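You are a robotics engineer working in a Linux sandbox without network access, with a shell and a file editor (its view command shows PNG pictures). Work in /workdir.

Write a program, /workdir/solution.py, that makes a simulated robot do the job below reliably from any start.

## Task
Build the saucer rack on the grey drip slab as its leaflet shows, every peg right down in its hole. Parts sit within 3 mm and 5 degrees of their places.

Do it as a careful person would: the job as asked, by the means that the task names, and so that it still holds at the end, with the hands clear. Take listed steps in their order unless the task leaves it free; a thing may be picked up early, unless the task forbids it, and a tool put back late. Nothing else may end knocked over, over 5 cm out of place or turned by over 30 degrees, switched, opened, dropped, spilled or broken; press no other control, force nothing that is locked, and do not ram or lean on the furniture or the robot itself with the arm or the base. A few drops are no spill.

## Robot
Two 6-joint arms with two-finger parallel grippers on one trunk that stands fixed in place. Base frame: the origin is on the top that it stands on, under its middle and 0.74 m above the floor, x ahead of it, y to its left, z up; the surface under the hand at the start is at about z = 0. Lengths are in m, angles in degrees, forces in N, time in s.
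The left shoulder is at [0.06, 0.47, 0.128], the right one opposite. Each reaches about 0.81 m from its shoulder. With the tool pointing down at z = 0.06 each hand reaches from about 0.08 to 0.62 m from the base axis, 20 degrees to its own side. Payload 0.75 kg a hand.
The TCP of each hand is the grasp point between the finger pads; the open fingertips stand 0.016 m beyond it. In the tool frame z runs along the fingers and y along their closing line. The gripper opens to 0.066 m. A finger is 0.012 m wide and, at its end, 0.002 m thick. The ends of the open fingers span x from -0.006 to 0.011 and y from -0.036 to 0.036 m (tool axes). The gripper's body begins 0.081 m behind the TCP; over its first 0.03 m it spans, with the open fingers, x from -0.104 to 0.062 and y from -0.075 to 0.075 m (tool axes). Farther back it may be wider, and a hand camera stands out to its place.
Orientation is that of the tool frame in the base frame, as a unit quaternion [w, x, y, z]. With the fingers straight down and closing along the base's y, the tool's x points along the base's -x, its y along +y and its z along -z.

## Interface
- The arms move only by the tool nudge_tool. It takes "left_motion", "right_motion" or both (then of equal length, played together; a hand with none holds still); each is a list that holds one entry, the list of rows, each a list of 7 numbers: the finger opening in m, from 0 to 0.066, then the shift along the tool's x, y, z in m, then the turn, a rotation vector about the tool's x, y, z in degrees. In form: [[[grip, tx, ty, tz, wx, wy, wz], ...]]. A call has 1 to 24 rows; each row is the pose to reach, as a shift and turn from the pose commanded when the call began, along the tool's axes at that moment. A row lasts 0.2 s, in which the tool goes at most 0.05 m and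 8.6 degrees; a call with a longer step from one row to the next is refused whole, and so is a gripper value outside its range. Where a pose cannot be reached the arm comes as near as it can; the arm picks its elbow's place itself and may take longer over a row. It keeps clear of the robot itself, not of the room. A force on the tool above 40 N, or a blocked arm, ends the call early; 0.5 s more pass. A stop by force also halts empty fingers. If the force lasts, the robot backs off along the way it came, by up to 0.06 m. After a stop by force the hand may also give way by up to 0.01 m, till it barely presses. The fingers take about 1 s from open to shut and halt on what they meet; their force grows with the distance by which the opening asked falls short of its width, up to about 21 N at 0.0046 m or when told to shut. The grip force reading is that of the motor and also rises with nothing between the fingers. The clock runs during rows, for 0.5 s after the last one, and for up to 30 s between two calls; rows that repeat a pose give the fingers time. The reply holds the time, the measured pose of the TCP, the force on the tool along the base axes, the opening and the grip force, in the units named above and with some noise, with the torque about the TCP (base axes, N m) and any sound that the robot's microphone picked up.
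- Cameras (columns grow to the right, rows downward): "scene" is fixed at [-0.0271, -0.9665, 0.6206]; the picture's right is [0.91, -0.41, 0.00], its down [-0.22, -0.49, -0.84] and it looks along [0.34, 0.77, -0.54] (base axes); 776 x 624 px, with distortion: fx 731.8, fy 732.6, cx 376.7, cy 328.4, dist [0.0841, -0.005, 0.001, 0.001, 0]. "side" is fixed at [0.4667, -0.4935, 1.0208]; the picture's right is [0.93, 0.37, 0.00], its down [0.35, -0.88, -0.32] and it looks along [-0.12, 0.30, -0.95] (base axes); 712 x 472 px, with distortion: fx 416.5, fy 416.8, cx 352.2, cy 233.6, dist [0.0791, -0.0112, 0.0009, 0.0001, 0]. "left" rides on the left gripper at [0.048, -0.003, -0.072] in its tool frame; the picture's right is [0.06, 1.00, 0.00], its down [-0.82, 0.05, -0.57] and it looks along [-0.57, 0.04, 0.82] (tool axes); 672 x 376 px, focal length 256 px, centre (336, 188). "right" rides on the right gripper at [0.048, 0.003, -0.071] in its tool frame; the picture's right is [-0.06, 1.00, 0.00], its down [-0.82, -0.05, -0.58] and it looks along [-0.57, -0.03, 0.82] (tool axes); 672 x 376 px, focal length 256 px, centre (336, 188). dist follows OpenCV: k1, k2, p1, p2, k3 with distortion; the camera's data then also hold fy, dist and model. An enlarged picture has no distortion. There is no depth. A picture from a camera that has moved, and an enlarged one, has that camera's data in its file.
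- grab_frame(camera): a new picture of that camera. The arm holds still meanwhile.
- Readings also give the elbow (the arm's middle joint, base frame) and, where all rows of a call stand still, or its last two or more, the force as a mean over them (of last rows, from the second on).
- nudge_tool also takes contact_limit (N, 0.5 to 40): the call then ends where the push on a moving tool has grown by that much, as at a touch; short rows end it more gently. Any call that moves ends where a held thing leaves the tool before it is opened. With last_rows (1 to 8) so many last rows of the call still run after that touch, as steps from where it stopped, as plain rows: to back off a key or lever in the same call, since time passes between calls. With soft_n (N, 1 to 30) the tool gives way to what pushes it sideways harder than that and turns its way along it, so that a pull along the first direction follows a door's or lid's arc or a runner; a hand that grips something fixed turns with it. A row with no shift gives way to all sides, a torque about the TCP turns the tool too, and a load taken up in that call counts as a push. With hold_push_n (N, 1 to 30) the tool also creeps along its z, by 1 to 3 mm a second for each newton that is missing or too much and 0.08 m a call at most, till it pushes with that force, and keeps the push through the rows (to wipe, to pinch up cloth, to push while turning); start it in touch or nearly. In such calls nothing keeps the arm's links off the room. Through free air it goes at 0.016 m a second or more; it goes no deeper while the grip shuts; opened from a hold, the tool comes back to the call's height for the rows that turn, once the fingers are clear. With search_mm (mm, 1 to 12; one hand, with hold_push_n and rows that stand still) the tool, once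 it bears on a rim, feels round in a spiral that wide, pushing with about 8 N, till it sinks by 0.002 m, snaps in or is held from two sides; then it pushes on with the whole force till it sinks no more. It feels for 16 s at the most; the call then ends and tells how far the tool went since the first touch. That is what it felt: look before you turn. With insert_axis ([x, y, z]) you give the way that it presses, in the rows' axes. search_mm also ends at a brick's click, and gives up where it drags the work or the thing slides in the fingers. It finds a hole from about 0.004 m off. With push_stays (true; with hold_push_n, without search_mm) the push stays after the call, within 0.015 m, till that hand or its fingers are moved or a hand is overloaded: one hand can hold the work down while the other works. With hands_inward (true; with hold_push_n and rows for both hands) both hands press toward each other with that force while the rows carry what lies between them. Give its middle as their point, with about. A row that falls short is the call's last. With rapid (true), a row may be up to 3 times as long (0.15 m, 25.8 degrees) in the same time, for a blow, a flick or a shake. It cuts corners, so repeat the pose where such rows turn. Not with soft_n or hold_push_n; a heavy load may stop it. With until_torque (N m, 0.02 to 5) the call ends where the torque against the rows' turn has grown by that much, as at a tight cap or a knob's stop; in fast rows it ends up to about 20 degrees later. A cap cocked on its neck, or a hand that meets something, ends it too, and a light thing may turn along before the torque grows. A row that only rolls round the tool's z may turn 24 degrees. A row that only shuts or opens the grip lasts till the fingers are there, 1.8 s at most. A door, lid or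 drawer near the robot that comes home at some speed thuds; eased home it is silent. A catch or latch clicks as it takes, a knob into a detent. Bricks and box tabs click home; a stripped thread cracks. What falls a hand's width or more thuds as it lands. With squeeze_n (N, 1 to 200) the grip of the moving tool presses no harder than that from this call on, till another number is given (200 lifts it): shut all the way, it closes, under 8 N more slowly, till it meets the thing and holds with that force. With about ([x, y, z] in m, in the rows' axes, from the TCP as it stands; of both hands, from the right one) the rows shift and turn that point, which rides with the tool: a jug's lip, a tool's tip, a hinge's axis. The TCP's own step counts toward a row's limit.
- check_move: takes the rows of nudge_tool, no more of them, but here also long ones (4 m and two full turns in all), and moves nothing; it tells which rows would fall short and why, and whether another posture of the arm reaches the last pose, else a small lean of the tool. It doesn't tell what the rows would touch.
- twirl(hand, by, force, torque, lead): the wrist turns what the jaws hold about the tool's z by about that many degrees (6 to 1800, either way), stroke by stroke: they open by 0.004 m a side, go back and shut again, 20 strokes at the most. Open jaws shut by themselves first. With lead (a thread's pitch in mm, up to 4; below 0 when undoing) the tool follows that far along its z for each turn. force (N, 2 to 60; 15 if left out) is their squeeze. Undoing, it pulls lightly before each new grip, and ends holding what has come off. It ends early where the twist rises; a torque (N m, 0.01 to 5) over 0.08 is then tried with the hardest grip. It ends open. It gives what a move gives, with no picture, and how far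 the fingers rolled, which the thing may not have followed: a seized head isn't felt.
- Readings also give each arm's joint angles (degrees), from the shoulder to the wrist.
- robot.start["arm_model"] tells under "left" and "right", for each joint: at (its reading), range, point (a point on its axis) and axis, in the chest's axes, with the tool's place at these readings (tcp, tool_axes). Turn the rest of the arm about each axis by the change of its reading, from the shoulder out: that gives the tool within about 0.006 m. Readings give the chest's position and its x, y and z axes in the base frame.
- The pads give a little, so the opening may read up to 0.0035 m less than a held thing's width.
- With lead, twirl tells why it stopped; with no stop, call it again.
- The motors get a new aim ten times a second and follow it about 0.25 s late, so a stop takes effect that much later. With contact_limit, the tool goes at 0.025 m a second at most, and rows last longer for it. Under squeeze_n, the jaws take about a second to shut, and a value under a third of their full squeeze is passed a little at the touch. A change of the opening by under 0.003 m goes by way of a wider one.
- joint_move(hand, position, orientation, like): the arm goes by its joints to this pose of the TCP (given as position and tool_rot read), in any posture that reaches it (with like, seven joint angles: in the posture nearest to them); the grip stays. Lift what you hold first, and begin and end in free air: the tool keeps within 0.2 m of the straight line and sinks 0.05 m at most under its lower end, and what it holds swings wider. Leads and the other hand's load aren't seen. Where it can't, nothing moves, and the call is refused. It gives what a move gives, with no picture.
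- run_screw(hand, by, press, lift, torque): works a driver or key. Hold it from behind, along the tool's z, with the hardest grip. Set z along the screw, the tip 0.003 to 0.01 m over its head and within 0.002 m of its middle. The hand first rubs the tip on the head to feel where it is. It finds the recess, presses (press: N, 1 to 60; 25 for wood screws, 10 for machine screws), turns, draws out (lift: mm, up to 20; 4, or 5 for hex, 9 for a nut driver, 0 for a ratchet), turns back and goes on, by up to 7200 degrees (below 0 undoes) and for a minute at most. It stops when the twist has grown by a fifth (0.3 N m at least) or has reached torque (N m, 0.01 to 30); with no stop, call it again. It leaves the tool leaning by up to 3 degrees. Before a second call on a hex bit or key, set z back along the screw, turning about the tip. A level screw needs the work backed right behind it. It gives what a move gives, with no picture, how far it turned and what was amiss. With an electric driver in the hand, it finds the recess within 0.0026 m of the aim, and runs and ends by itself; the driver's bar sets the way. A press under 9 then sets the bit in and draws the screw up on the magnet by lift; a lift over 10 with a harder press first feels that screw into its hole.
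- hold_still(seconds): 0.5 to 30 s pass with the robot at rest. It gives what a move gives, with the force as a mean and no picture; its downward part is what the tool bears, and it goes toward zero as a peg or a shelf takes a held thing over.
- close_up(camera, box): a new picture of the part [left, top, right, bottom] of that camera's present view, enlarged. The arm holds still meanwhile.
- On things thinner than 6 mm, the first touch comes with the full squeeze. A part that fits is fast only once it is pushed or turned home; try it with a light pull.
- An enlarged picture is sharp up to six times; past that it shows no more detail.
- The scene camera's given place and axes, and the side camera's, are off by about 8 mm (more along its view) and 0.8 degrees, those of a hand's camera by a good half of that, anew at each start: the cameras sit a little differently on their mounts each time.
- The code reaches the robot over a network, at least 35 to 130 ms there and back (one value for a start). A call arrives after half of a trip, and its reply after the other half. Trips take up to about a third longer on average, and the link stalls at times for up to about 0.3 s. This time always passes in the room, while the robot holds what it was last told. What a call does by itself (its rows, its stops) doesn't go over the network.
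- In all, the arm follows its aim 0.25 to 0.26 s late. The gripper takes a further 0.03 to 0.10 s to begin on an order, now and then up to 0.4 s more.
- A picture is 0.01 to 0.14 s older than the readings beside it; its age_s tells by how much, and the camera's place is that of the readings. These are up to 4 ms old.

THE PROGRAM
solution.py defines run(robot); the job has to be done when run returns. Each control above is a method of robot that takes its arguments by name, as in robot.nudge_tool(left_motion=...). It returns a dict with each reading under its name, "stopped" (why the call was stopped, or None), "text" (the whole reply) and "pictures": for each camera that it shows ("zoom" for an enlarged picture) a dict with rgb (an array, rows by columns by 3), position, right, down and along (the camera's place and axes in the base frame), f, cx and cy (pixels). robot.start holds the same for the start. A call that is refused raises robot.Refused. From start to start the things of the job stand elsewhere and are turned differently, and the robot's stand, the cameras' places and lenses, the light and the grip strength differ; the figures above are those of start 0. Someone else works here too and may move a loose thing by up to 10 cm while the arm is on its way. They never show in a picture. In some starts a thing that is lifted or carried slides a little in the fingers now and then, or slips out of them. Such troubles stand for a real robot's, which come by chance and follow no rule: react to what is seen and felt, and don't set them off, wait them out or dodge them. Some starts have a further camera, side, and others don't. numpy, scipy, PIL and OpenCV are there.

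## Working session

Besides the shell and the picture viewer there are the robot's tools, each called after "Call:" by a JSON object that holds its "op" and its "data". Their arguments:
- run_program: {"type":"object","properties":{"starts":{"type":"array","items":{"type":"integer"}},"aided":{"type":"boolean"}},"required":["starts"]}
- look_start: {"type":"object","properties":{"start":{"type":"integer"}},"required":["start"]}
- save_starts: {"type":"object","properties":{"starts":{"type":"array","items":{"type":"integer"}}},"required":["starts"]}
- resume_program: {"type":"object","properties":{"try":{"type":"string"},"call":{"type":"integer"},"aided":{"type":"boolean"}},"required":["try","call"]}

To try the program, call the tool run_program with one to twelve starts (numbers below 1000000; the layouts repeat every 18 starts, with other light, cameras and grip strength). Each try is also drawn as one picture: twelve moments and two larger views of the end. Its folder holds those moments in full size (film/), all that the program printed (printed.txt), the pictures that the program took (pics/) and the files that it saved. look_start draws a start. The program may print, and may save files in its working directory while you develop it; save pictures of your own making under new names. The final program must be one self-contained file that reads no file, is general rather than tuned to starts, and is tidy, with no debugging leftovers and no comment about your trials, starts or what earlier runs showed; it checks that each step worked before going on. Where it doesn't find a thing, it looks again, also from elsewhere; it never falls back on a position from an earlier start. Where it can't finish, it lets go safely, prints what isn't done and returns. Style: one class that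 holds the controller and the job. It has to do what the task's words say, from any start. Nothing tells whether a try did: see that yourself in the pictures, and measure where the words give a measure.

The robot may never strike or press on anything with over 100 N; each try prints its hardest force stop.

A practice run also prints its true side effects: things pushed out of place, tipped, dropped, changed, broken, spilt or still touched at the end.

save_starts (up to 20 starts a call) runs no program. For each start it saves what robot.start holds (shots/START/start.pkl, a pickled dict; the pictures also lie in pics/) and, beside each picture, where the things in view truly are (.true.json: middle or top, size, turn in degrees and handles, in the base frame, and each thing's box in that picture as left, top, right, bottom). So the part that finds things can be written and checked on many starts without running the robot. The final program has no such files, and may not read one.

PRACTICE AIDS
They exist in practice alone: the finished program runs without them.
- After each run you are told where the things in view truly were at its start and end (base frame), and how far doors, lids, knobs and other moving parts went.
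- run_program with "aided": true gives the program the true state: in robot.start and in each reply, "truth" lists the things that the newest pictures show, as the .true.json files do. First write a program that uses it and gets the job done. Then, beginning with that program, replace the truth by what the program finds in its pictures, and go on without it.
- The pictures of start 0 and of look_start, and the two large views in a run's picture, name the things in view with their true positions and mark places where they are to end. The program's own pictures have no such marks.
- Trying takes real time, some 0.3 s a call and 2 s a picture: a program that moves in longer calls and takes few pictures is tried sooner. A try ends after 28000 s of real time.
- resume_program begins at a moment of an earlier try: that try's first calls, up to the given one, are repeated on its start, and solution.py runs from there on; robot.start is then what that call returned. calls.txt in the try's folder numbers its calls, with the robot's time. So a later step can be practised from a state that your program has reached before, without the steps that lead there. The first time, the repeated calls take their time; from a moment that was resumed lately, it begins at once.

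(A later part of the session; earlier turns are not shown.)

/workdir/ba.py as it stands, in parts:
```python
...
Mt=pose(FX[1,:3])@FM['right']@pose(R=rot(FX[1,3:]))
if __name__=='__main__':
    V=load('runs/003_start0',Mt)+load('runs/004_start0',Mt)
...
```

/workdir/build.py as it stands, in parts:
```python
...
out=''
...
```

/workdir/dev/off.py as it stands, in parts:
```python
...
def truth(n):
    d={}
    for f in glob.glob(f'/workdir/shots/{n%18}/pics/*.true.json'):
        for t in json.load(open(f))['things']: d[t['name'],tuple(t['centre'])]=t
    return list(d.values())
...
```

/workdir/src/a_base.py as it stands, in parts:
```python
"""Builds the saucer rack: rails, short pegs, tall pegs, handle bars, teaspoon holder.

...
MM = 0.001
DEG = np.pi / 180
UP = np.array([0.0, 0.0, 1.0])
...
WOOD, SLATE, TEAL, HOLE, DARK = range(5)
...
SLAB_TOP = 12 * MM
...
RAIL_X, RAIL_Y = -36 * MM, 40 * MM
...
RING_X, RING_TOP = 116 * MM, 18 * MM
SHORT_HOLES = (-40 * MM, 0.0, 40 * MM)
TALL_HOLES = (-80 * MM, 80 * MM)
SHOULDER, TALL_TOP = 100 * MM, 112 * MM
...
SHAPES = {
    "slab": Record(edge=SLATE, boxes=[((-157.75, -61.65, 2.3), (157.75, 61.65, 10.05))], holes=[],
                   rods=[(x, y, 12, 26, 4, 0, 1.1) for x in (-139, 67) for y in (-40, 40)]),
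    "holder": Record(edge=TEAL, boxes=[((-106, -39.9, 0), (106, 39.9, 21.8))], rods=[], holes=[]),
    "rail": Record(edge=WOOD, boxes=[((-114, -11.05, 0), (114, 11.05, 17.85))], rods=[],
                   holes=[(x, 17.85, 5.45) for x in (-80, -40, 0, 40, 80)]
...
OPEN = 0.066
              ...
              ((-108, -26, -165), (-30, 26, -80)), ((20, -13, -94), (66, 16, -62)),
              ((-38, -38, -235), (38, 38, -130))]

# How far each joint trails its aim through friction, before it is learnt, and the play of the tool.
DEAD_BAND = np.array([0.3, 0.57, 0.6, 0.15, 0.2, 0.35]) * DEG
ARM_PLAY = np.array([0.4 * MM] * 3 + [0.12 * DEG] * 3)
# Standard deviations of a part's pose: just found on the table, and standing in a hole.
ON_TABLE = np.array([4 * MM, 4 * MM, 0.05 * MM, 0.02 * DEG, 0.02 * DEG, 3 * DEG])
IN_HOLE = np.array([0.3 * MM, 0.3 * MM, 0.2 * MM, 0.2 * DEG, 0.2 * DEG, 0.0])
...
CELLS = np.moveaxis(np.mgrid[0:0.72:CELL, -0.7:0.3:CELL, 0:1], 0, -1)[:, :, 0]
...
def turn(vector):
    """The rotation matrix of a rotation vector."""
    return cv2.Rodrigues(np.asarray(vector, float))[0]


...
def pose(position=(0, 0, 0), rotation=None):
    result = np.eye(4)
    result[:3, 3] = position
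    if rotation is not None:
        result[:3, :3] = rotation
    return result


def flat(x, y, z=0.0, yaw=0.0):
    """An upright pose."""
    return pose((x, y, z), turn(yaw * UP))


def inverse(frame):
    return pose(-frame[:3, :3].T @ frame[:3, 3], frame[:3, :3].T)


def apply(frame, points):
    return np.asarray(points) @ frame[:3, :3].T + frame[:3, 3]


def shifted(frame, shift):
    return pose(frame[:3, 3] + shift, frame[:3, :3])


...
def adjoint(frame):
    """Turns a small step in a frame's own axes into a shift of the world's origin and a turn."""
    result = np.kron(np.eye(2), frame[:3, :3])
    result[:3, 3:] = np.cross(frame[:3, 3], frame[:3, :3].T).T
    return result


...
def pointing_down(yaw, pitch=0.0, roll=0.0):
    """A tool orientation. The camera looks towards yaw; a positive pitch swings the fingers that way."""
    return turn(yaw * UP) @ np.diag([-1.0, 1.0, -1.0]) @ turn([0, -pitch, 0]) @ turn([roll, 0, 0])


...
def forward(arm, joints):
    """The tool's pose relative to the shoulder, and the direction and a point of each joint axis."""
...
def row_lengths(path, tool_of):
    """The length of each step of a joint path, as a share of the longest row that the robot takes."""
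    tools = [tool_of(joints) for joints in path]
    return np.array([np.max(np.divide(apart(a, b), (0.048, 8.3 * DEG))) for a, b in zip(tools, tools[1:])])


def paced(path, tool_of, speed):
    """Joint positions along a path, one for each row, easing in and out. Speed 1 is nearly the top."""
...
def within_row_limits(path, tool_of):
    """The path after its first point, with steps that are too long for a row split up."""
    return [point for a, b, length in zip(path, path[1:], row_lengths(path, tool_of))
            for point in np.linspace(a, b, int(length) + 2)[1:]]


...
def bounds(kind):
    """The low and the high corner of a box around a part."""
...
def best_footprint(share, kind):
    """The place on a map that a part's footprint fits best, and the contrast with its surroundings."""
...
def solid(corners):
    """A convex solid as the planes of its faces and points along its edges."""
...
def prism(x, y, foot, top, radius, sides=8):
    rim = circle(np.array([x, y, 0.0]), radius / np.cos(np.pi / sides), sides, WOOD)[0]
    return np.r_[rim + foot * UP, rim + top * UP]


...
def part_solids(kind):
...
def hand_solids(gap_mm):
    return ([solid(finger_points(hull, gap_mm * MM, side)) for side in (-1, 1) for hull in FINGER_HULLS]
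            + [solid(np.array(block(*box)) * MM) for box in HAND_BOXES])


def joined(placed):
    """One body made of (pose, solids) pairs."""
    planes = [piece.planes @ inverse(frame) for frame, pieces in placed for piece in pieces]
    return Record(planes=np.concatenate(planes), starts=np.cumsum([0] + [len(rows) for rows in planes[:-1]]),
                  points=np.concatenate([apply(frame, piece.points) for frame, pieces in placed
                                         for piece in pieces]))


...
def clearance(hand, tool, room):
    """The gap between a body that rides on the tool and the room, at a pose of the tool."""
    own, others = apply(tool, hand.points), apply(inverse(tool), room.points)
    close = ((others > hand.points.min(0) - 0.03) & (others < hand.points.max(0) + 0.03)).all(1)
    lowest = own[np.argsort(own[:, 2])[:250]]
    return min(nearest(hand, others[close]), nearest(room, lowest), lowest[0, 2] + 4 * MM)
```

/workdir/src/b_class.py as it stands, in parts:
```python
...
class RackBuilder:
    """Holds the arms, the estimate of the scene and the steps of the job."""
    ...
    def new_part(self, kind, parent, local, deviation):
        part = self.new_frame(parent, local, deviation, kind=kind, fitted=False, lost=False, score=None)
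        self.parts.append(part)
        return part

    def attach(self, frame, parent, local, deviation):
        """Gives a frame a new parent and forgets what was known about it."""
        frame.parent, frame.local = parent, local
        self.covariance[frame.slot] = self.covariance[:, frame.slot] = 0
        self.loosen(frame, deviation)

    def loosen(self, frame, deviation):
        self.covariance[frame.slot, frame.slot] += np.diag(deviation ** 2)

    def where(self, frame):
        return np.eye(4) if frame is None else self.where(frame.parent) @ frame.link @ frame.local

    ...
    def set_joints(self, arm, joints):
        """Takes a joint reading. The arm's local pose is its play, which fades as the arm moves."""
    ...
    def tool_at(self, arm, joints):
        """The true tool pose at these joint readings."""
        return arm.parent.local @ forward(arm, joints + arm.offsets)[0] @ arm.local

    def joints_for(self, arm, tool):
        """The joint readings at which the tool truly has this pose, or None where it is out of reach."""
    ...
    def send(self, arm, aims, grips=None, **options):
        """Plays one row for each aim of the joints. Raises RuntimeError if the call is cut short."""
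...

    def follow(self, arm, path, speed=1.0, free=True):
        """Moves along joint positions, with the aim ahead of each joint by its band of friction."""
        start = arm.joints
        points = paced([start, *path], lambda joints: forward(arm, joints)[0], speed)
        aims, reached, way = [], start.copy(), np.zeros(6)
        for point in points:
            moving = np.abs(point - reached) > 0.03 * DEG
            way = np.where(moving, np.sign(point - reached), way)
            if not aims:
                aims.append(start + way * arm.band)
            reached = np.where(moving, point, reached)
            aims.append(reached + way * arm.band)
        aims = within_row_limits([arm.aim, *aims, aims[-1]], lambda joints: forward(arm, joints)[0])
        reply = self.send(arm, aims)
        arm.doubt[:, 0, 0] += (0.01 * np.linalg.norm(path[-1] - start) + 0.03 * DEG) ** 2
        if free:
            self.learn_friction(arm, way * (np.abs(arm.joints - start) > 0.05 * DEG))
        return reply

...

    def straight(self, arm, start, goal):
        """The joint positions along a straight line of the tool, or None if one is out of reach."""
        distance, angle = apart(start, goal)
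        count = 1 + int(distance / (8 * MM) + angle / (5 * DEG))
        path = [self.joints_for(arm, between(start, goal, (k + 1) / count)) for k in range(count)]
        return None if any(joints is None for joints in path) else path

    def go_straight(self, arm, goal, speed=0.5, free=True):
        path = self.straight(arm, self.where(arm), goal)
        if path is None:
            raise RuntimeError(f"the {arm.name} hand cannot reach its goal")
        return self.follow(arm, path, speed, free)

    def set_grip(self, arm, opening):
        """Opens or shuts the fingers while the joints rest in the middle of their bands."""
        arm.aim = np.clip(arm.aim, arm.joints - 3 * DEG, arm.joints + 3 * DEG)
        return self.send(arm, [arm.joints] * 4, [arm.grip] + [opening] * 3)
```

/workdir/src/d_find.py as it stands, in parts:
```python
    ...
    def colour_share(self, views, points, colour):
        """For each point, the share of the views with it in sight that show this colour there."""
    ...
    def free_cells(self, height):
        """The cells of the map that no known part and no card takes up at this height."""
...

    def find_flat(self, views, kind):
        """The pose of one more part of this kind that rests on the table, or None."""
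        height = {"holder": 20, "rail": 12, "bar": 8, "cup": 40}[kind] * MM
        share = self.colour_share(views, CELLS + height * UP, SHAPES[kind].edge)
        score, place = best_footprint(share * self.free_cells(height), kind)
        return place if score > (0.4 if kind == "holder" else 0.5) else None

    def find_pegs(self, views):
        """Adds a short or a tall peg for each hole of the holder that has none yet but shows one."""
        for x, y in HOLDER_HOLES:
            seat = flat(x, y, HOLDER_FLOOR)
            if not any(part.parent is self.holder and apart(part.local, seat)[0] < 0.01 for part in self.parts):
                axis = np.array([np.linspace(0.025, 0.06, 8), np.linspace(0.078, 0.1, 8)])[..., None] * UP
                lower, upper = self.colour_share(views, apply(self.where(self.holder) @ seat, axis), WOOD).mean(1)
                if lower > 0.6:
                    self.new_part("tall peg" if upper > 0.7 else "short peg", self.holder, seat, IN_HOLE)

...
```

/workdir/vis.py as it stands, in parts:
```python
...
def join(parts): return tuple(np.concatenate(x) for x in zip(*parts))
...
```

View /workdir/pics/t2.png

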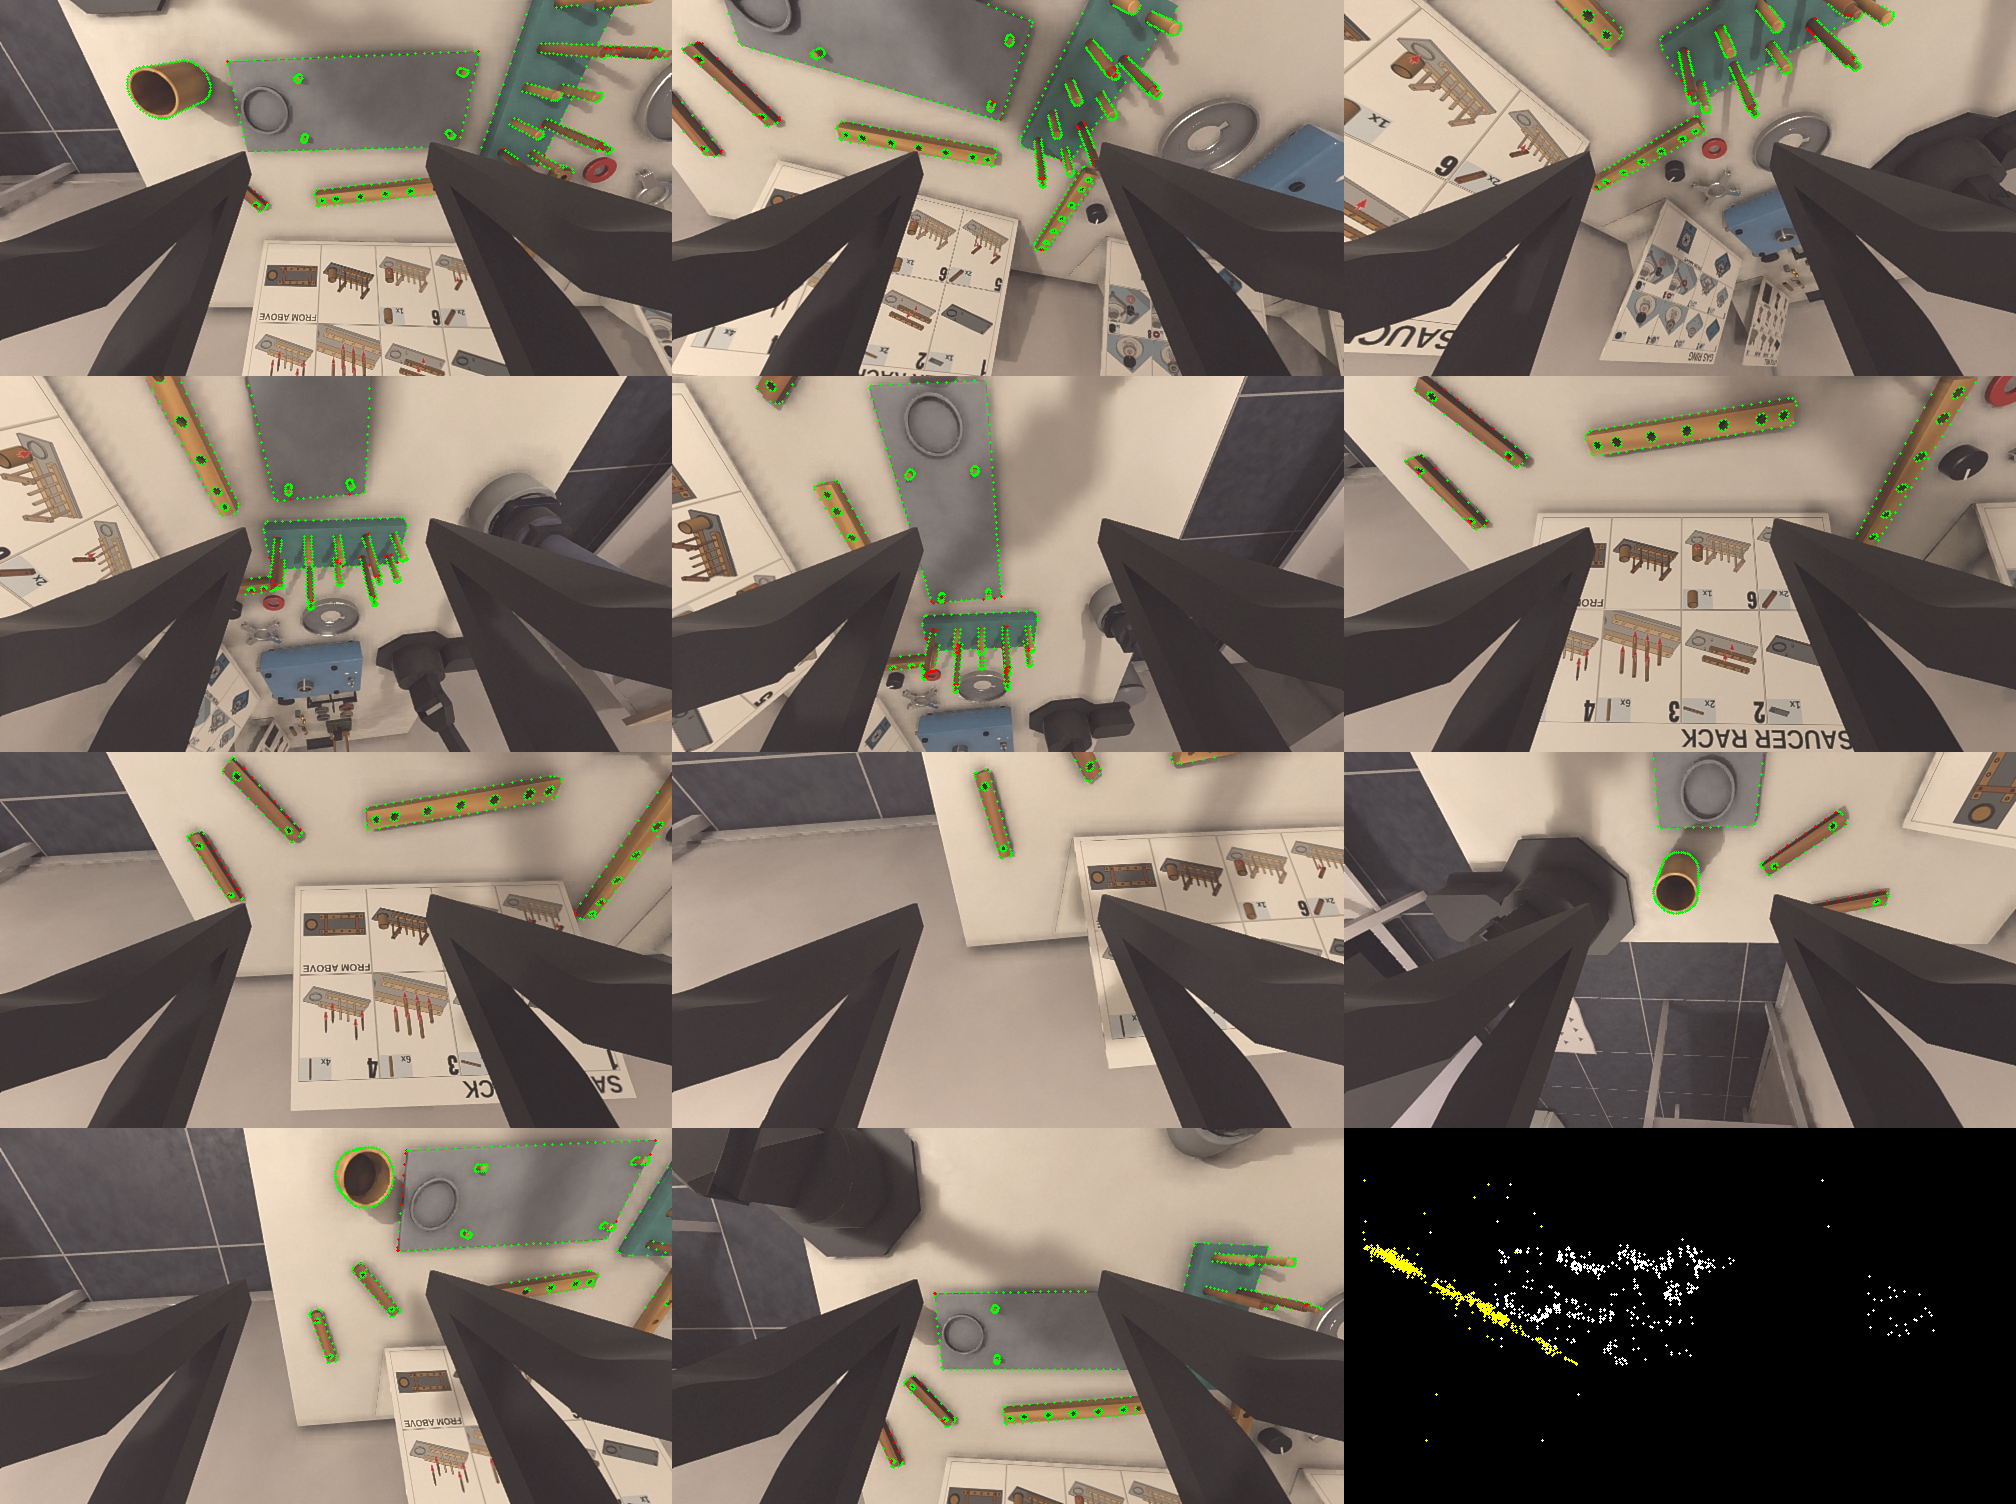

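```bash
cd /workdir
python3 - <<'E'
import pickle
L=pickle.load(open('/workdir/runs/004_start0/log.pkl','rb'))
for e in L:
    if e.get('pic') and 'zoom' in e['r']['pictures']:
        p=e['r']['pictures']['zoom']; print(p['rgb'].shape,p['f'],p['cx'],p['cy'],p['along'])
E
python3 - <<'E'
s=open('/workdir/src/b_class.py').read()
a=s.index('    def follow('); b=s.index('    def straight(')
s=s[:a]+'''    def follow(self, arm, legs, speed=1.0, free=True):
        """Moves along legs of joint positions, with each joint's aim ahead by its band of friction."""
        def tool_of(joints):
            return forward(arm, joints)[0]

        start = reached = arm.joints
        aims, way = [], np.zeros(6)
        for leg in legs:
            for point in paced([reached, *leg], tool_of, speed):
                moving = np.abs(point - reached) > 0.04 * DEG
                way, reached = np.where(moving, np.sign(point - reached), way), np.where(moving, point, reached)
                aims += [reached + way * arm.band] if aims else [start + way * arm.band, reached + way * arm.band]
        reply = self.send(arm, within_row_limits([arm.aim, *aims, aims[-1]], tool_of))
        change = 0.01 * np.linalg.norm(reached - start)
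        arm.doubt += np.diag([change + 0.04 * DEG, 0.3 * change + 0.01 * DEG]) ** 2
        if free:
            self.learn_friction(arm, way, 0.1 * DEG + 0.15 * np.linalg.norm(aims[-1] - aims[-2]))
        return reply

    def learn_friction(self, arm, way, scatter):
        """Refines each joint's aim and band from how far it trails the aim after a free move."""
        arm.aim = arm.aim.copy()
        for joint in np.flatnonzero(way):
            slope, doubt = np.array([1.0, way[joint]]), arm.doubt[joint]
            gain = doubt @ slope / (slope @ doubt @ slope + scatter ** 2)
            surprise = arm.aim[joint] - arm.joints[joint] - way[joint] * arm.band[joint]
            arm.aim[joint] -= gain[0] * surprise
            arm.band[joint] = max(arm.band[joint] + gain[1] * surprise, 0)
            arm.doubt[joint] = doubt - np.outer(gain, slope @ doubt)

'''+s[b:]
s=s.replace("return self.follow(arm, path, speed, free)","return self.follow(arm, [path], speed, free)")
s=s.replace('''        arm.aim = np.clip(arm.aim, arm.joints - 3 * DEG, arm.joints + 3 * DEG)
        return self.send(arm, [arm.joints] * 4, [arm.grip] + [opening] * 3)''','''        relax = within_row_limits([arm.aim, arm.joints], lambda joints: forward(arm, joints)[0])
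        return self.send(arm, [*relax, *[arm.joints] * 3], [arm.grip] * len(relax) + [opening] * 3)''')
s=s.replace('''    def loosen(self, frame, deviation):
        self.covariance[frame.slot, frame.slot] += np.diag(deviation ** 2)
''','''    def loosen(self, frame, deviation, centre=(0, 0, 0)):
        """Adds doubt about a frame's pose; its turns are about a centre in that frame."""
        spreads = adjoint(pose(centre)) * deviation
        self.covariance[frame.slot, frame.slot] += spreads @ spreads.T
''')
open('/workdir/src/b_class.py','w').write(s)
s=open('/workdir/src/d_find.py').read()
a=s.index('    def find_flat('); b=s.index('    def find_pegs(')
s=s[:a]+'''    def find_flat(self, views, kind):
        """The pose of one more part of this kind that rests on the table, or None."""
        top, shares = bounds(kind)[1][2], []
        for height in (2 * MM, top - 2 * MM):
            share = self.colour_share(views, CELLS + height * UP, SHAPES[kind].edge)
            if kind == "holder":
                share += 0.5 * self.colour_share(views, CELLS + height * UP, WOOD)
            shares.append(share * self.free_cells(height))
        score, place = best_footprint(np.minimum(*shares), kind)
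        return place if score > 0.5 else None

'''+s[b:]
open('/workdir/src/d_find.py','w').write(s)
s=open('/workdir/src/a_base.py').read()
s=s.replace("DEAD_BAND = np.array([0.3, 0.57, 0.6, 0.15, 0.2, 0.35]) * DEG","DEAD_BAND = np.array([0.27, 0.55, 0.45, 0.13, 0.08, 0.25]) * DEG")
s=s.replace("ON_TABLE = np.array([4 * MM, 4 * MM,","ON_TABLE = np.array([5 * MM, 5 * MM,")
s=s.replace('''
# How far each joint''','''PAD = np.array([2, 0, 11]) * MM

# How the parts are gripped: their width, how far a part sinks onto its seat, and the points to hold.
HANDLING = {
    "rail": Record(width=22 * MM, depth=14 * MM, points=[(x, 0, 9) for x in (0, 20, -20, 45, -45)]),
    "short peg": Record(width=10 * MM, depth=18 * MM, points=[(0, 0, 56), (0, 0, 63), (0, 0, 46)]),
    "tall peg": Record(width=10 * MM, depth=18 * MM, points=[(0, 0, 78), (0, 0, 92), (0, 0, 60)]),
    "bar": Record(width=18 * MM, depth=12 * MM, points=[(x, 0, 7.5) for x in (0, 15, -15)]),
    "cup": Record(width=54 * MM, depth=6 * MM, points=[(0, 0, 62)]),
}
PITCHES = np.array([0, 10, -10, 18, -18, 25, -25, 32, 38, -35, 45, -45, 55]) * DEG

# How far each joint''').replace("(38, 38, -130))]\nPAD","(38, 38, -130))]\nPAD")
open('/workdir/src/a_base.py','w').write(s)
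E
cat > src/e_plan.py <<'E'
    # ------------------------------------------------------------ planning

    def room(self, without=None):
        """All that the hand must keep clear of, as one body."""
        own = [solid(prism(0.02, 0, 0, 0.35, 0.05))]
        for arm in (self.right, self.left):
            x, y, _ = arm.shoulder
            own += [solid(prism(x, y, 0, 0.022, 0.09)), solid(prism(x, y, 0, 0.35, 0.06))]
        return joined([(np.eye(4), own + self.cards)]
                      + [(self.where(part), part_solids(part.kind)) for part in self.parts
                         if not (part is without or part.lost)])

    def hand_body(self, arm):
        """The hand and what it holds, as one body in the tool's frame."""
        load = [(arm.held.local, part_solids(arm.held.kind))] if arm.held else []
        return joined([(np.eye(4), hand_solids(round(arm.gap / MM))), *load])

    def leaning_into_reach(self, arm, tool):
        """The joints for a tool pose, with the tool leant outwards as little as it takes, or None."""
        outward = tool[:3, 3] - arm.shoulder
        axis = np.cross(outward, UP) / np.linalg.norm(outward[:2])
        for lean in np.arange(0, 40, 2) * DEG:
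            joints = self.joints_for(arm, pose(tool[:3, 3], turn(lean * axis) @ tool[:3, :3]))
            if joints is not None:
                return joints
        return None

    def column(self, arm, tool, height):
        """Joint positions from a tool pose straight up to a height, or as far as the arm gets."""
        rise, path = max(height - tool[2, 3], 0), []
        for step in np.linspace(0, rise, 1 + int(np.ceil(rise / 0.015))):
            joints = self.leaning_into_reach(arm, shifted(tool, step * UP))
            if joints is None:
                break
            path.append(joints)
        return path

    def crossings(self, arm, first, last):
        """Ways between two joint positions: the direct one, then ones drawn in towards the shoulder."""
        count = 2 + int(row_lengths([first, last], lambda joints: forward(arm, joints)[0])[0])
        middle = self.tool_at(arm, (first + last) / 2)
        outward = (middle[:3, 3] - arm.shoulder) * (1, 1, 0)
        detours = [self.leaning_into_reach(arm, shifted(middle, (radius / np.linalg.norm(outward) - 1) * outward
                                                        + 0.03 * UP)) for radius in (0.38, 0.28)]
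        share = np.linspace(0, 1, 2 * count)[1:, None]
        for via in [(first + last) / 2, *detours]:
            if via is not None:
                yield first + share * (last - first) + 4 * share * (1 - share) * (via - (first + last) / 2)

    def travel(self, arm, goal):
        """Takes the tool up, across and down to a pose, clear of everything that is known."""
        hand, room, start = self.hand_body(arm), self.room(arm.held), self.where(arm)
        ends = [(tool[:2, 3], min(clearance(hand, tool, room), 3 * MM) - MM) for tool in (start, goal)]

        def spare(path):
            worst = 0
            for tool in (self.tool_at(arm, joints) for joints in path):
                wanted = min(15 * MM, *(gap + 0.2 * np.linalg.norm(tool[:2, 3] - at) for at, gap in ends))
                worst = min(worst, clearance(hand, tool, room) - wanted)
            return worst

        best = (-6 * MM, None)
        for height in max(start[2, 3], goal[2, 3]) + np.arange(0, 0.2, 0.025):
            up, down = self.column(arm, start, height) or [arm.joints], self.column(arm, goal, height)
            if not down:
                break
            for across in self.crossings(arm, up[-1], down[-1]):
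                legs = [leg for leg in (up[1:], list(across), down[-2::-1]) if leg]
                margin = spare(across)
                if margin > best[0]:
                    best = max(best, (min(margin, spare(up[1:] + down[1:])), legs), key=lambda pair: pair[0])
                if best[0] == 0:
                    return self.follow(arm, legs)
        if best[1] is None:
            raise RuntimeError(f"the {arm.name} hand has no clear way")
        return self.follow(arm, best[1], 0.6)

    def best_turn(self, arm, kind, place, hold, room, facing=None):
        """Of the poses in which a part looks as it does at place, the one that suits a hold best.

        Returns its cost and that pose. The hand needs room there and on its way straight up.
        """
        options = []
        for twin in twins(kind, place):
            tool = twin @ hold
            joints = self.joints_for(arm, tool)
            if joints is not None and self.joints_for(arm, shifted(tool, 0.045 * UP)) is not None:
                aside = 0 if facing is None else abs(tool[:3, 1] @ facing)
                strain = max(0, 40 * DEG - joints[2]) + max(0, 30 * DEG - joints[4])
                options.append((0.15 * abs(joints[5]) + aside + 3 * strain + 5 * abs(tool[2, 1]), twin))
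        hand, best = joined([(np.eye(4), hand_solids(round(opening(kind) / MM)))]), (np.inf, None)
        for cost, twin in sorted(options, key=lambda option: option[0]):
            if cost >= best[0]:
                break
            gap = np.inf
            for lift in (0, 0.015, 0.03, 0.045):
                gap = min(gap, clearance(hand, shifted(twin @ hold, lift * UP), room)) if gap > MM else gap
            cost += 4 * max(0, 1 - gap / (6 * MM)) ** 2
            if gap > MM and cost < best[0]:
                best = cost, twin
        return best

    def plan(self, arm, part, goal, facing=None):
        """The cheapest way to grip a part so that it can be set down at goal: cost, hold and twin."""
        room, best = self.room(part), (np.inf, None, None)
        for cost, hold in holds(part.kind):
            if cost >= best[0]:
                break
            pick_cost, twin = self.best_turn(arm, part.kind, self.where(part), hold, room)
            if cost + pick_cost < best[0]:
                cost += pick_cost + self.best_turn(arm, part.kind, goal, hold, room, facing)[0]
                if cost < best[0]:
                    best = cost, hold, twin
        return best
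E
cat >> src/a_base.py <<'E'


# ---------------------------------------------------------------- grips

def opening(kind):
    return min(HANDLING[kind].width + 12 * MM, OPEN)


def twins(kind, place):
    """The poses in which a part looks the same as at place."""
    return [place @ flat(0, 0, 0, yaw) for yaw in np.arange(0, 360, 180 if SHAPES[kind].boxes else 15) * DEG]


@cache
def holds(kind):
    """The tool's possible poses in a part's frame, with their costs, cheapest first."""
    result = []
    for rank, point in enumerate(np.array(HANDLING[kind].points) * MM):
        for pitch in PITCHES:
            hold = pose(point - pointing_down(0, pitch) @ PAD, pointing_down(0, pitch))
            cost = 0.3 * rank + 2 * abs(pitch)
            if "peg" in kind:
                foot = inverse(hold)[:3, 3] - CAMERA_SPOT
                cost += 3 * (pitch < 0) + 3 * (np.arctan2(-foot[0], foot[2]) < 4 * DEG)
            result.append((cost, hold))
    return sorted(result, key=lambda pair: pair[0])
E
sed -i 's/^PAD = .*/PAD = np.array([2, 0, 11]) * MM\nCAMERA_SPOT = np.array([48, 0, -71]) * MM/' src/a_base.py
python3 build.py; cat > dev/plan1.py <<'E'
from off import *
import json
KIND={'peg rail':'rail','handle bar':'bar','teaspoon holder':'cup','short peg':'short peg','tall peg':'tall peg'}
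def world(n):
    s=pickle.load(open(f'/workdir/shots/{n}/start.pkl','rb')); b=RackBuilder(Record(start=s)); tr=truth(n)
    b.slab=b.new_part('slab',None,flat(0.281,-0.25 if n==5 else -0.2,0,-90*DEG),ON_TABLE)
    P=np.array([t['centre'][:2] for t in tr if t['name'].endswith(' peg')]); yaw=[t['yaw'] for t in tr if t['name']=='tall peg'][0]
    b.holder=b.new_part('holder',None,flat(*P.mean(0),0,(yaw+90)*DEG),ON_TABLE)
    for t in tr:
        if t['name'] in KIND:
            k=KIND[t['name']]
            if 'peg' in k:
                l=apply(inverse(b.where(b.holder)),t['centre']); b.new_part(k,b.holder,flat(l[0],l[1],0.006),IN_HOLE)
            else: b.new_part(k,None,flat(*t['centre'][:2],0,t['yaw']*DEG),ON_TABLE)
    far=[p for p in b.parts if p.kind in('rail','bar','cup') and b.where(p)[0,3]>0.5]
    lo=-0.3 if n==7 else -0.36 if n==12 else -0.42; hi=0.06
    x0=0.53
    b.cards=[solid(np.array([(x,y,z) for y in (lo,hi) for z in (0,.28) for x in (x0+z*.577,.9)]))]
    return b
if __name__=='__main__':
  for n in map(int,sys.argv[1:]):
    b=world(n); a=b.right; t0=time.time(); out=[]; rows=[0]
    def follow(arm,legs,speed=1,free=True):
        b.set_joints(arm,legs[-1][-1]); out.append('' if speed==1 else '!slow')
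    b.follow=follow
    seats=[('rail',flat(RAIL_X,y,SLAB_TOP)) for y in (RAIL_Y,-RAIL_Y)]
    seats+=[('short peg',flat(RAIL_X+x,y,SLAB_TOP)) for y in (RAIL_Y,-RAIL_Y) for x in SHORT_HOLES]
    seats+=[('tall peg',flat(RAIL_X+x,y,SLAB_TOP)) for y in (RAIL_Y,-RAIL_Y) for x in TALL_HOLES]
    seats+=[('bar',flat(RAIL_X+x,0,SLAB_TOP+SHOULDER,90*DEG)) for x in TALL_HOLES]+[('cup',flat(RING_X,0,SLAB_TOP))]
    for kind,local in seats:
        goal=b.where(b.slab)@local; facing=b.where(b.slab)[:3,1] if 'peg' in kind else None
        c=sorted([p for p in b.parts if p.kind==kind and not p.fitted],key=lambda p:np.linalg.norm(b.where(p)[:3,3]-a.shoulder))
        best=None
        for p in c:
            pl=b.plan(a,p,goal,facing)
            if best is None or pl[0]<best[0][0]: best=pl,p
            if pl[0]<2.5: break
        (cost,hold,twin),p=best
        if hold is None: out.append(f'\n   {kind} FAIL {b.where(p)[:2,3]}\n')
        else:
            a.gap=opening(kind); pitch=np.arcsin(hold[0,2])/DEG
            try:
                b.travel(a,shifted(twin@hold,0.045*UP)); b.set_joints(a,b.joints_for(a,shifted(twin@hold,0.03*UP)))
                b.attach(p,a,inverse(hold),IN_HOLE); a.held=p; a.gap=HANDLING[kind].width
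                g=b.best_turn(a,kind,goal,hold,b.room(p),facing)[1]
                b.travel(a,shifted(g@hold,0.045*UP))
            except RuntimeError as e: out.append(f'\n  NOWAY {a.held is not None} ')
            out.append(f'{kind[0]}{cost:.1f}/p{pitch:.0f}/{(apply(hold,PAD)/MM)[[0,2]].round().astype(int).tolist()} '.replace(', ',','))
        a.held=None; b.attach(p,b.slab,local,IN_HOLE); p.fitted=True
    print(n,f'{time.time()-t0:.0f}s',''.join(out))
E
cd dev; export OMP_NUM_THREADS=1; (python3 plan1.py 0 1 2 3 4 5 6 7 8 > /tmp/p1.txt 2>&1 &) ; python3 plan1.py 9 10 11 12 13 14 15 16 17 > /tmp/p2.txt 2>&1; sleep 20; cat /tmp/p1.txt /tmp/p2.txt
```

```text
(628, 776, 3) 2196.5 92.9 342.4 [ 0.3428  0.7697 -0.5386]
(628, 776, 3) 2196.5 92.9 342.4 [ 0.3428  0.7697 -0.5386]
(628, 776, 3) 2196.5 92.9 342.4 [ 0.3428  0.7697 -0.5386]
(376, 672, 3) 602.8 573.4 206.8 [ 0.0966 -0.0234 -0.9951]
(376, 672, 3) 602.8 115.1 206.8 [ 0.0966 -0.0234 -0.9951]
(376, 672, 3) 688.9 647.5 343.8 [ 0.1799 -0.0277 -0.9833]
(376, 672, 3) 663.0 93.0 337.9 [ 0.1799 -0.0277 -0.9833]
(376, 672, 3) 803.8 339.1 338.4 [ 0.1799 -0.0278 -0.9833]
(376, 672, 3) 567.4 349.3 327.3 [ 0.1523 -0.0942 -0.9838]
(376, 672, 3) 371.0 344.7 243.0 [ 0.1467  0.101  -0.984 ]
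(376, 672, 3) 602.8 338.4 347.8 [ 0.2804 -0.0224 -0.9597]
1089 lines
0 2s r0.7/p0/[0,9] r0.7/p0/[0,9] s0.2/p0/[0,56] s0.2/p0/[0,56] s0.2/p0/[0,56] s0.5/p10/[0,56] s0.7/p10/[0,56] s3.1/p32/[0,63] t0.2/p0/[0,78] t0.1/p0/[0,78] t0.8/p18/[0,78] t0.8/p18/[0,78] b0.3/p0/[0,8] b0.2/p0/[0,8] c0.1/p0/[0,62] 
1 2s r0.7/p0/[0,9] r0.6/p0/[0,9] s0.3/p0/[0,56] s0.7/p10/[0,56] s0.6/p10/[0,56] s0.6/p10/[0,56] s1.6/p18/[0,63] s1.8/p25/[0,63] t0.3/p0/[0,78] t0.8/p18/[0,78] t0.8/p18/[0,78] t1.1/p25/[0,78] b0.2/p0/[0,8] b0.1/p0/[0,8] c0.1/p0/[0,62] 
2 1s r0.7/p0/[0,9] r0.7/p0/[0,9] s0.2/p0/[0,56] s0.2/p0/[0,56] s0.2/p0/[0,56] s0.6/p0/[0,63] s0.2/p0/[0,56] s1.2/p18/[0,63] t0.2/p0/[0,78] t0.1/p0/[0,78] t0.6/p10/[0,78] t0.5/p10/[0,78] b0.3/p0/[0,8] b0.3/p0/[0,8] c0.1/p0/[0,62] 
3 1s r0.7/p0/[0,9] r0.6/p0/[0,9] s0.2/p0/[0,56] s0.2/p0/[0,56] s0.2/p0/[0,56] s0.5/p10/[0,56] s0.6/p10/[0,56] s3.2/p32/[0,63] t0.2/p0/[0,78] t0.1/p0/[0,78] t0.8/p18/[0,78] t0.8/p18/[0,78] b0.2/p0/[0,8] b0.1/p0/[0,8] c0.1/p0/[0,62] 
4 2s r0.7/p0/[0,9] r0.6/p0/[0,9] s0.2/p0/[0,56] s0.7/p10/[0,56] s0.6/p10/[0,56] s0.8/p18/[0,56] s1.6/p18/[0,63] s3.2/p32/[0,63] t0.5/p10/[0,78] t0.8/p18/[0,78] t0.9/p18/[0,78] t1.1/p25/[0,78] b0.3/p0/[0,8] b0.2/p0/[0,8] c0.1/p0/[0,62] 
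5 2s r0.6/p0/[0,9] r0.6/p0/[0,9] s0.2/p0/[0,56] s0.2/p0/[0,56] s0.2/p0/[0,56] s0.5/p0/[0,63] s0.2/p0/[0,56] s0.8/p10/[0,56] t0.1/p0/[0,78] t0.1/p0/[0,78] t0.2/p0/[0,78] t0.5/p10/[0,78] b0.4/p0/[0,8] b0.1/p0/[0,8] c0.1/p0/[0,62] 
6 2s r0.7/p0/[0,9] r0.7/p0/[0,9] s0.3/p0/[0,56] s0.2/p0/[0,56] s0.2/p0/[0,56] s0.5/p0/[0,63] s0.7/p10/[0,56] s1.2/p18/[0,63] t0.2/p0/[0,78] t0.5/p10/[0,78] t0.5/p10/[0,78] t0.5/p10/[0,78] b0.3/p0/[0,8] b1.1/p-18/[15,8] c0.1/p0/[0,62] 
7 2s r0.6/p0/[0,9] r0.7/p0/[0,9] s0.2/p0/[0,56] s0.2/p0/[0,56] s0.2/p0/[0,56] s0.5/p0/[0,63] s0.7/p10/[0,56] s1.3/p18/[0,63] t0.2/p0/[0,78] t0.1/p0/[0,78] t0.6/p10/[0,78] t0.5/p10/[0,78] b0.2/p0/[0,8] b0.4/p0/[0,8] c0.1/p0/[0,62] 
8 2s r0.7/p0/[0,9] r0.7/p0/[0,9] s0.3/p0/[0,56] s0.3/p0/[0,56] s0.5/p0/[0,63] s0.6/p10/[0,56] s0.9/p10/[0,56] s1.2/p18/[0,63] t0.2/p0/[0,78] t0.5/p10/[0,78] t0.6/p10/[0,78] t0.8/p18/[0,78] b0.2/p0/[0,8] b0.2/p0/[0,8] c0.1/p0/[0,62] 
9 2s r0.7/p0/[0,9] r0.7/p0/[0,9] s0.3/p0/[0,56] s0.2/p0/[0,56] s0.2/p0/[0,56] s0.5/p0/[0,63] s0.7/p10/[0,56] s1.2/p18/[0,63] t0.2/p0/[0,78] t0.5/p10/[0,78] t0.5/p10/[0,78] t0.8/p18/[0,78] b0.3/p0/[0,8] b1.4/p-25/[15,8] c0.1/p0/[0,62] 
10 2s r0.6/p0/[0,9] r0.7/p0/[0,9] s0.2/p0/[0,56] s0.2/p0/[0,56] s0.6/p10/[0,56] s1.8/p18/[0,63] s0.9/p18/[0,56] s7.2/p55/[0,63] t0.2/p0/[0,78] t0.5/p10/[0,78] t1.1/p25/[0,78] t1.1/p25/[0,78] b0.2/p0/[0,8] b0.1/p0/[0,8] c0.1/p0/[0,62] 
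11 2s r0.7/p0/[0,9] r0.7/p0/[0,9] s0.6/p10/[0,56] s0.6/p10/[0,56] s0.6/p10/[0,56] s0.9/p18/[0,56] s1.6/p18/[0,63] s1.7/p25/[0,63] t0.5/p10/[0,78] t0.8/p18/[0,78] t0.9/p18/[0,78] t1.1/p25/[0,78] b0.3/p0/[0,8] b0.3/p0/[0,8] c0.1/p0/[0,62] 
12 2s r0.7/p0/[0,9] r0.7/p0/[0,9] s0.2/p0/[0,56] s0.2/p0/[0,56] s0.2/p0/[0,56] s0.5/p10/[0,56] s0.8/p10/[0,56] s6.8/p-35/[0,63] t0.2/p0/[0,78] t0.5/p10/[0,78] t0.8/p18/[0,78] t0.8/p18/[0,78] b0.3/p0/[0,8] b0.5/p0/[0,8] c0.1/p0/[0,62] 
13 2s r0.7/p0/[0,9] r0.6/p0/[0,9] s0.6/p10/[0,56] s1.0/p18/[0,56] s0.9/p18/[0,56] s0.9/p18/[0,56] s2.1/p32/[0,63] s6.7/p-35/[0,63] t0.5/p10/[0,78] t1.1/p25/[0,78] t1.1/p25/[0,78] t2.0/p32/[0,60] b0.2/p0/[0,8] b0.3/p0/[0,8] c0.1/p0/[0,62] 
14 2s r0.7/p0/[0,9] r0.7/p0/[0,9] s0.5/p0/[0,63] s0.3/p0/[0,56] s0.2/p0/[0,56] s0.8/p10/[0,56] s0.8/p10/[0,56] s0.9/p10/[0,56] t0.2/p0/[0,78] t0.1/p0/[0,78] t0.5/p10/[0,78] t0.5/p10/[0,78] b0.2/p0/[0,8] b0.2/p0/[0,8] c0.1/p0/[0,62] 
15 2s r0.7/p0/[0,9] 
   rail FAIL [0.5  0.12]
s0.3/p0/[0,56] s0.2/p0/[0,56] s0.5/p0/[0,63] s0.3/p0/[0,56] s0.6/p0/[0,56] s1.2/p18/[0,63] t0.1/p0/[0,78] t0.1/p0/[0,78] t0.5/p0/[0,78] t0.5/p10/[0,78] b0.2/p0/[0,8] b0.4/p0/[0,8] c0.1/p0/[0,62] 
16 2s r0.7/p0/[0,9] r0.7/p0/[0,9] s0.2/p0/[0,56] s0.2/p0/[0,56] s0.2/p0/[0,56] s0.5/p0/[0,63] s0.7/p10/[0,56] s1.2/p18/[0,63] t0.2/p0/[0,78] t0.1/p0/[0,78] t0.6/p10/[0,78] t0.5/p10/[0,78] b0.2/p0/[0,8] b0.2/p0/[0,8] c0.1/p0/[0,62] 
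17 2s r0.9/p0/[0,9] r0.7/p0/[0,9] s0.2/p0/[0,56] s0.3/p0/[0,56] s0.2/p0/[0,56] s0.6/p10/[0,56] s0.2/p0/[0,56] s0.6/p0/[0,63] t0.4/p0/[0,78] t0.1/p0/[0,78] t0.3/p0/[0,78] t0.1/p0/[0,78] b0.2/p0/[0,8] b0.2/p0/[0,8] c0.1/p0/[0,62] 
```

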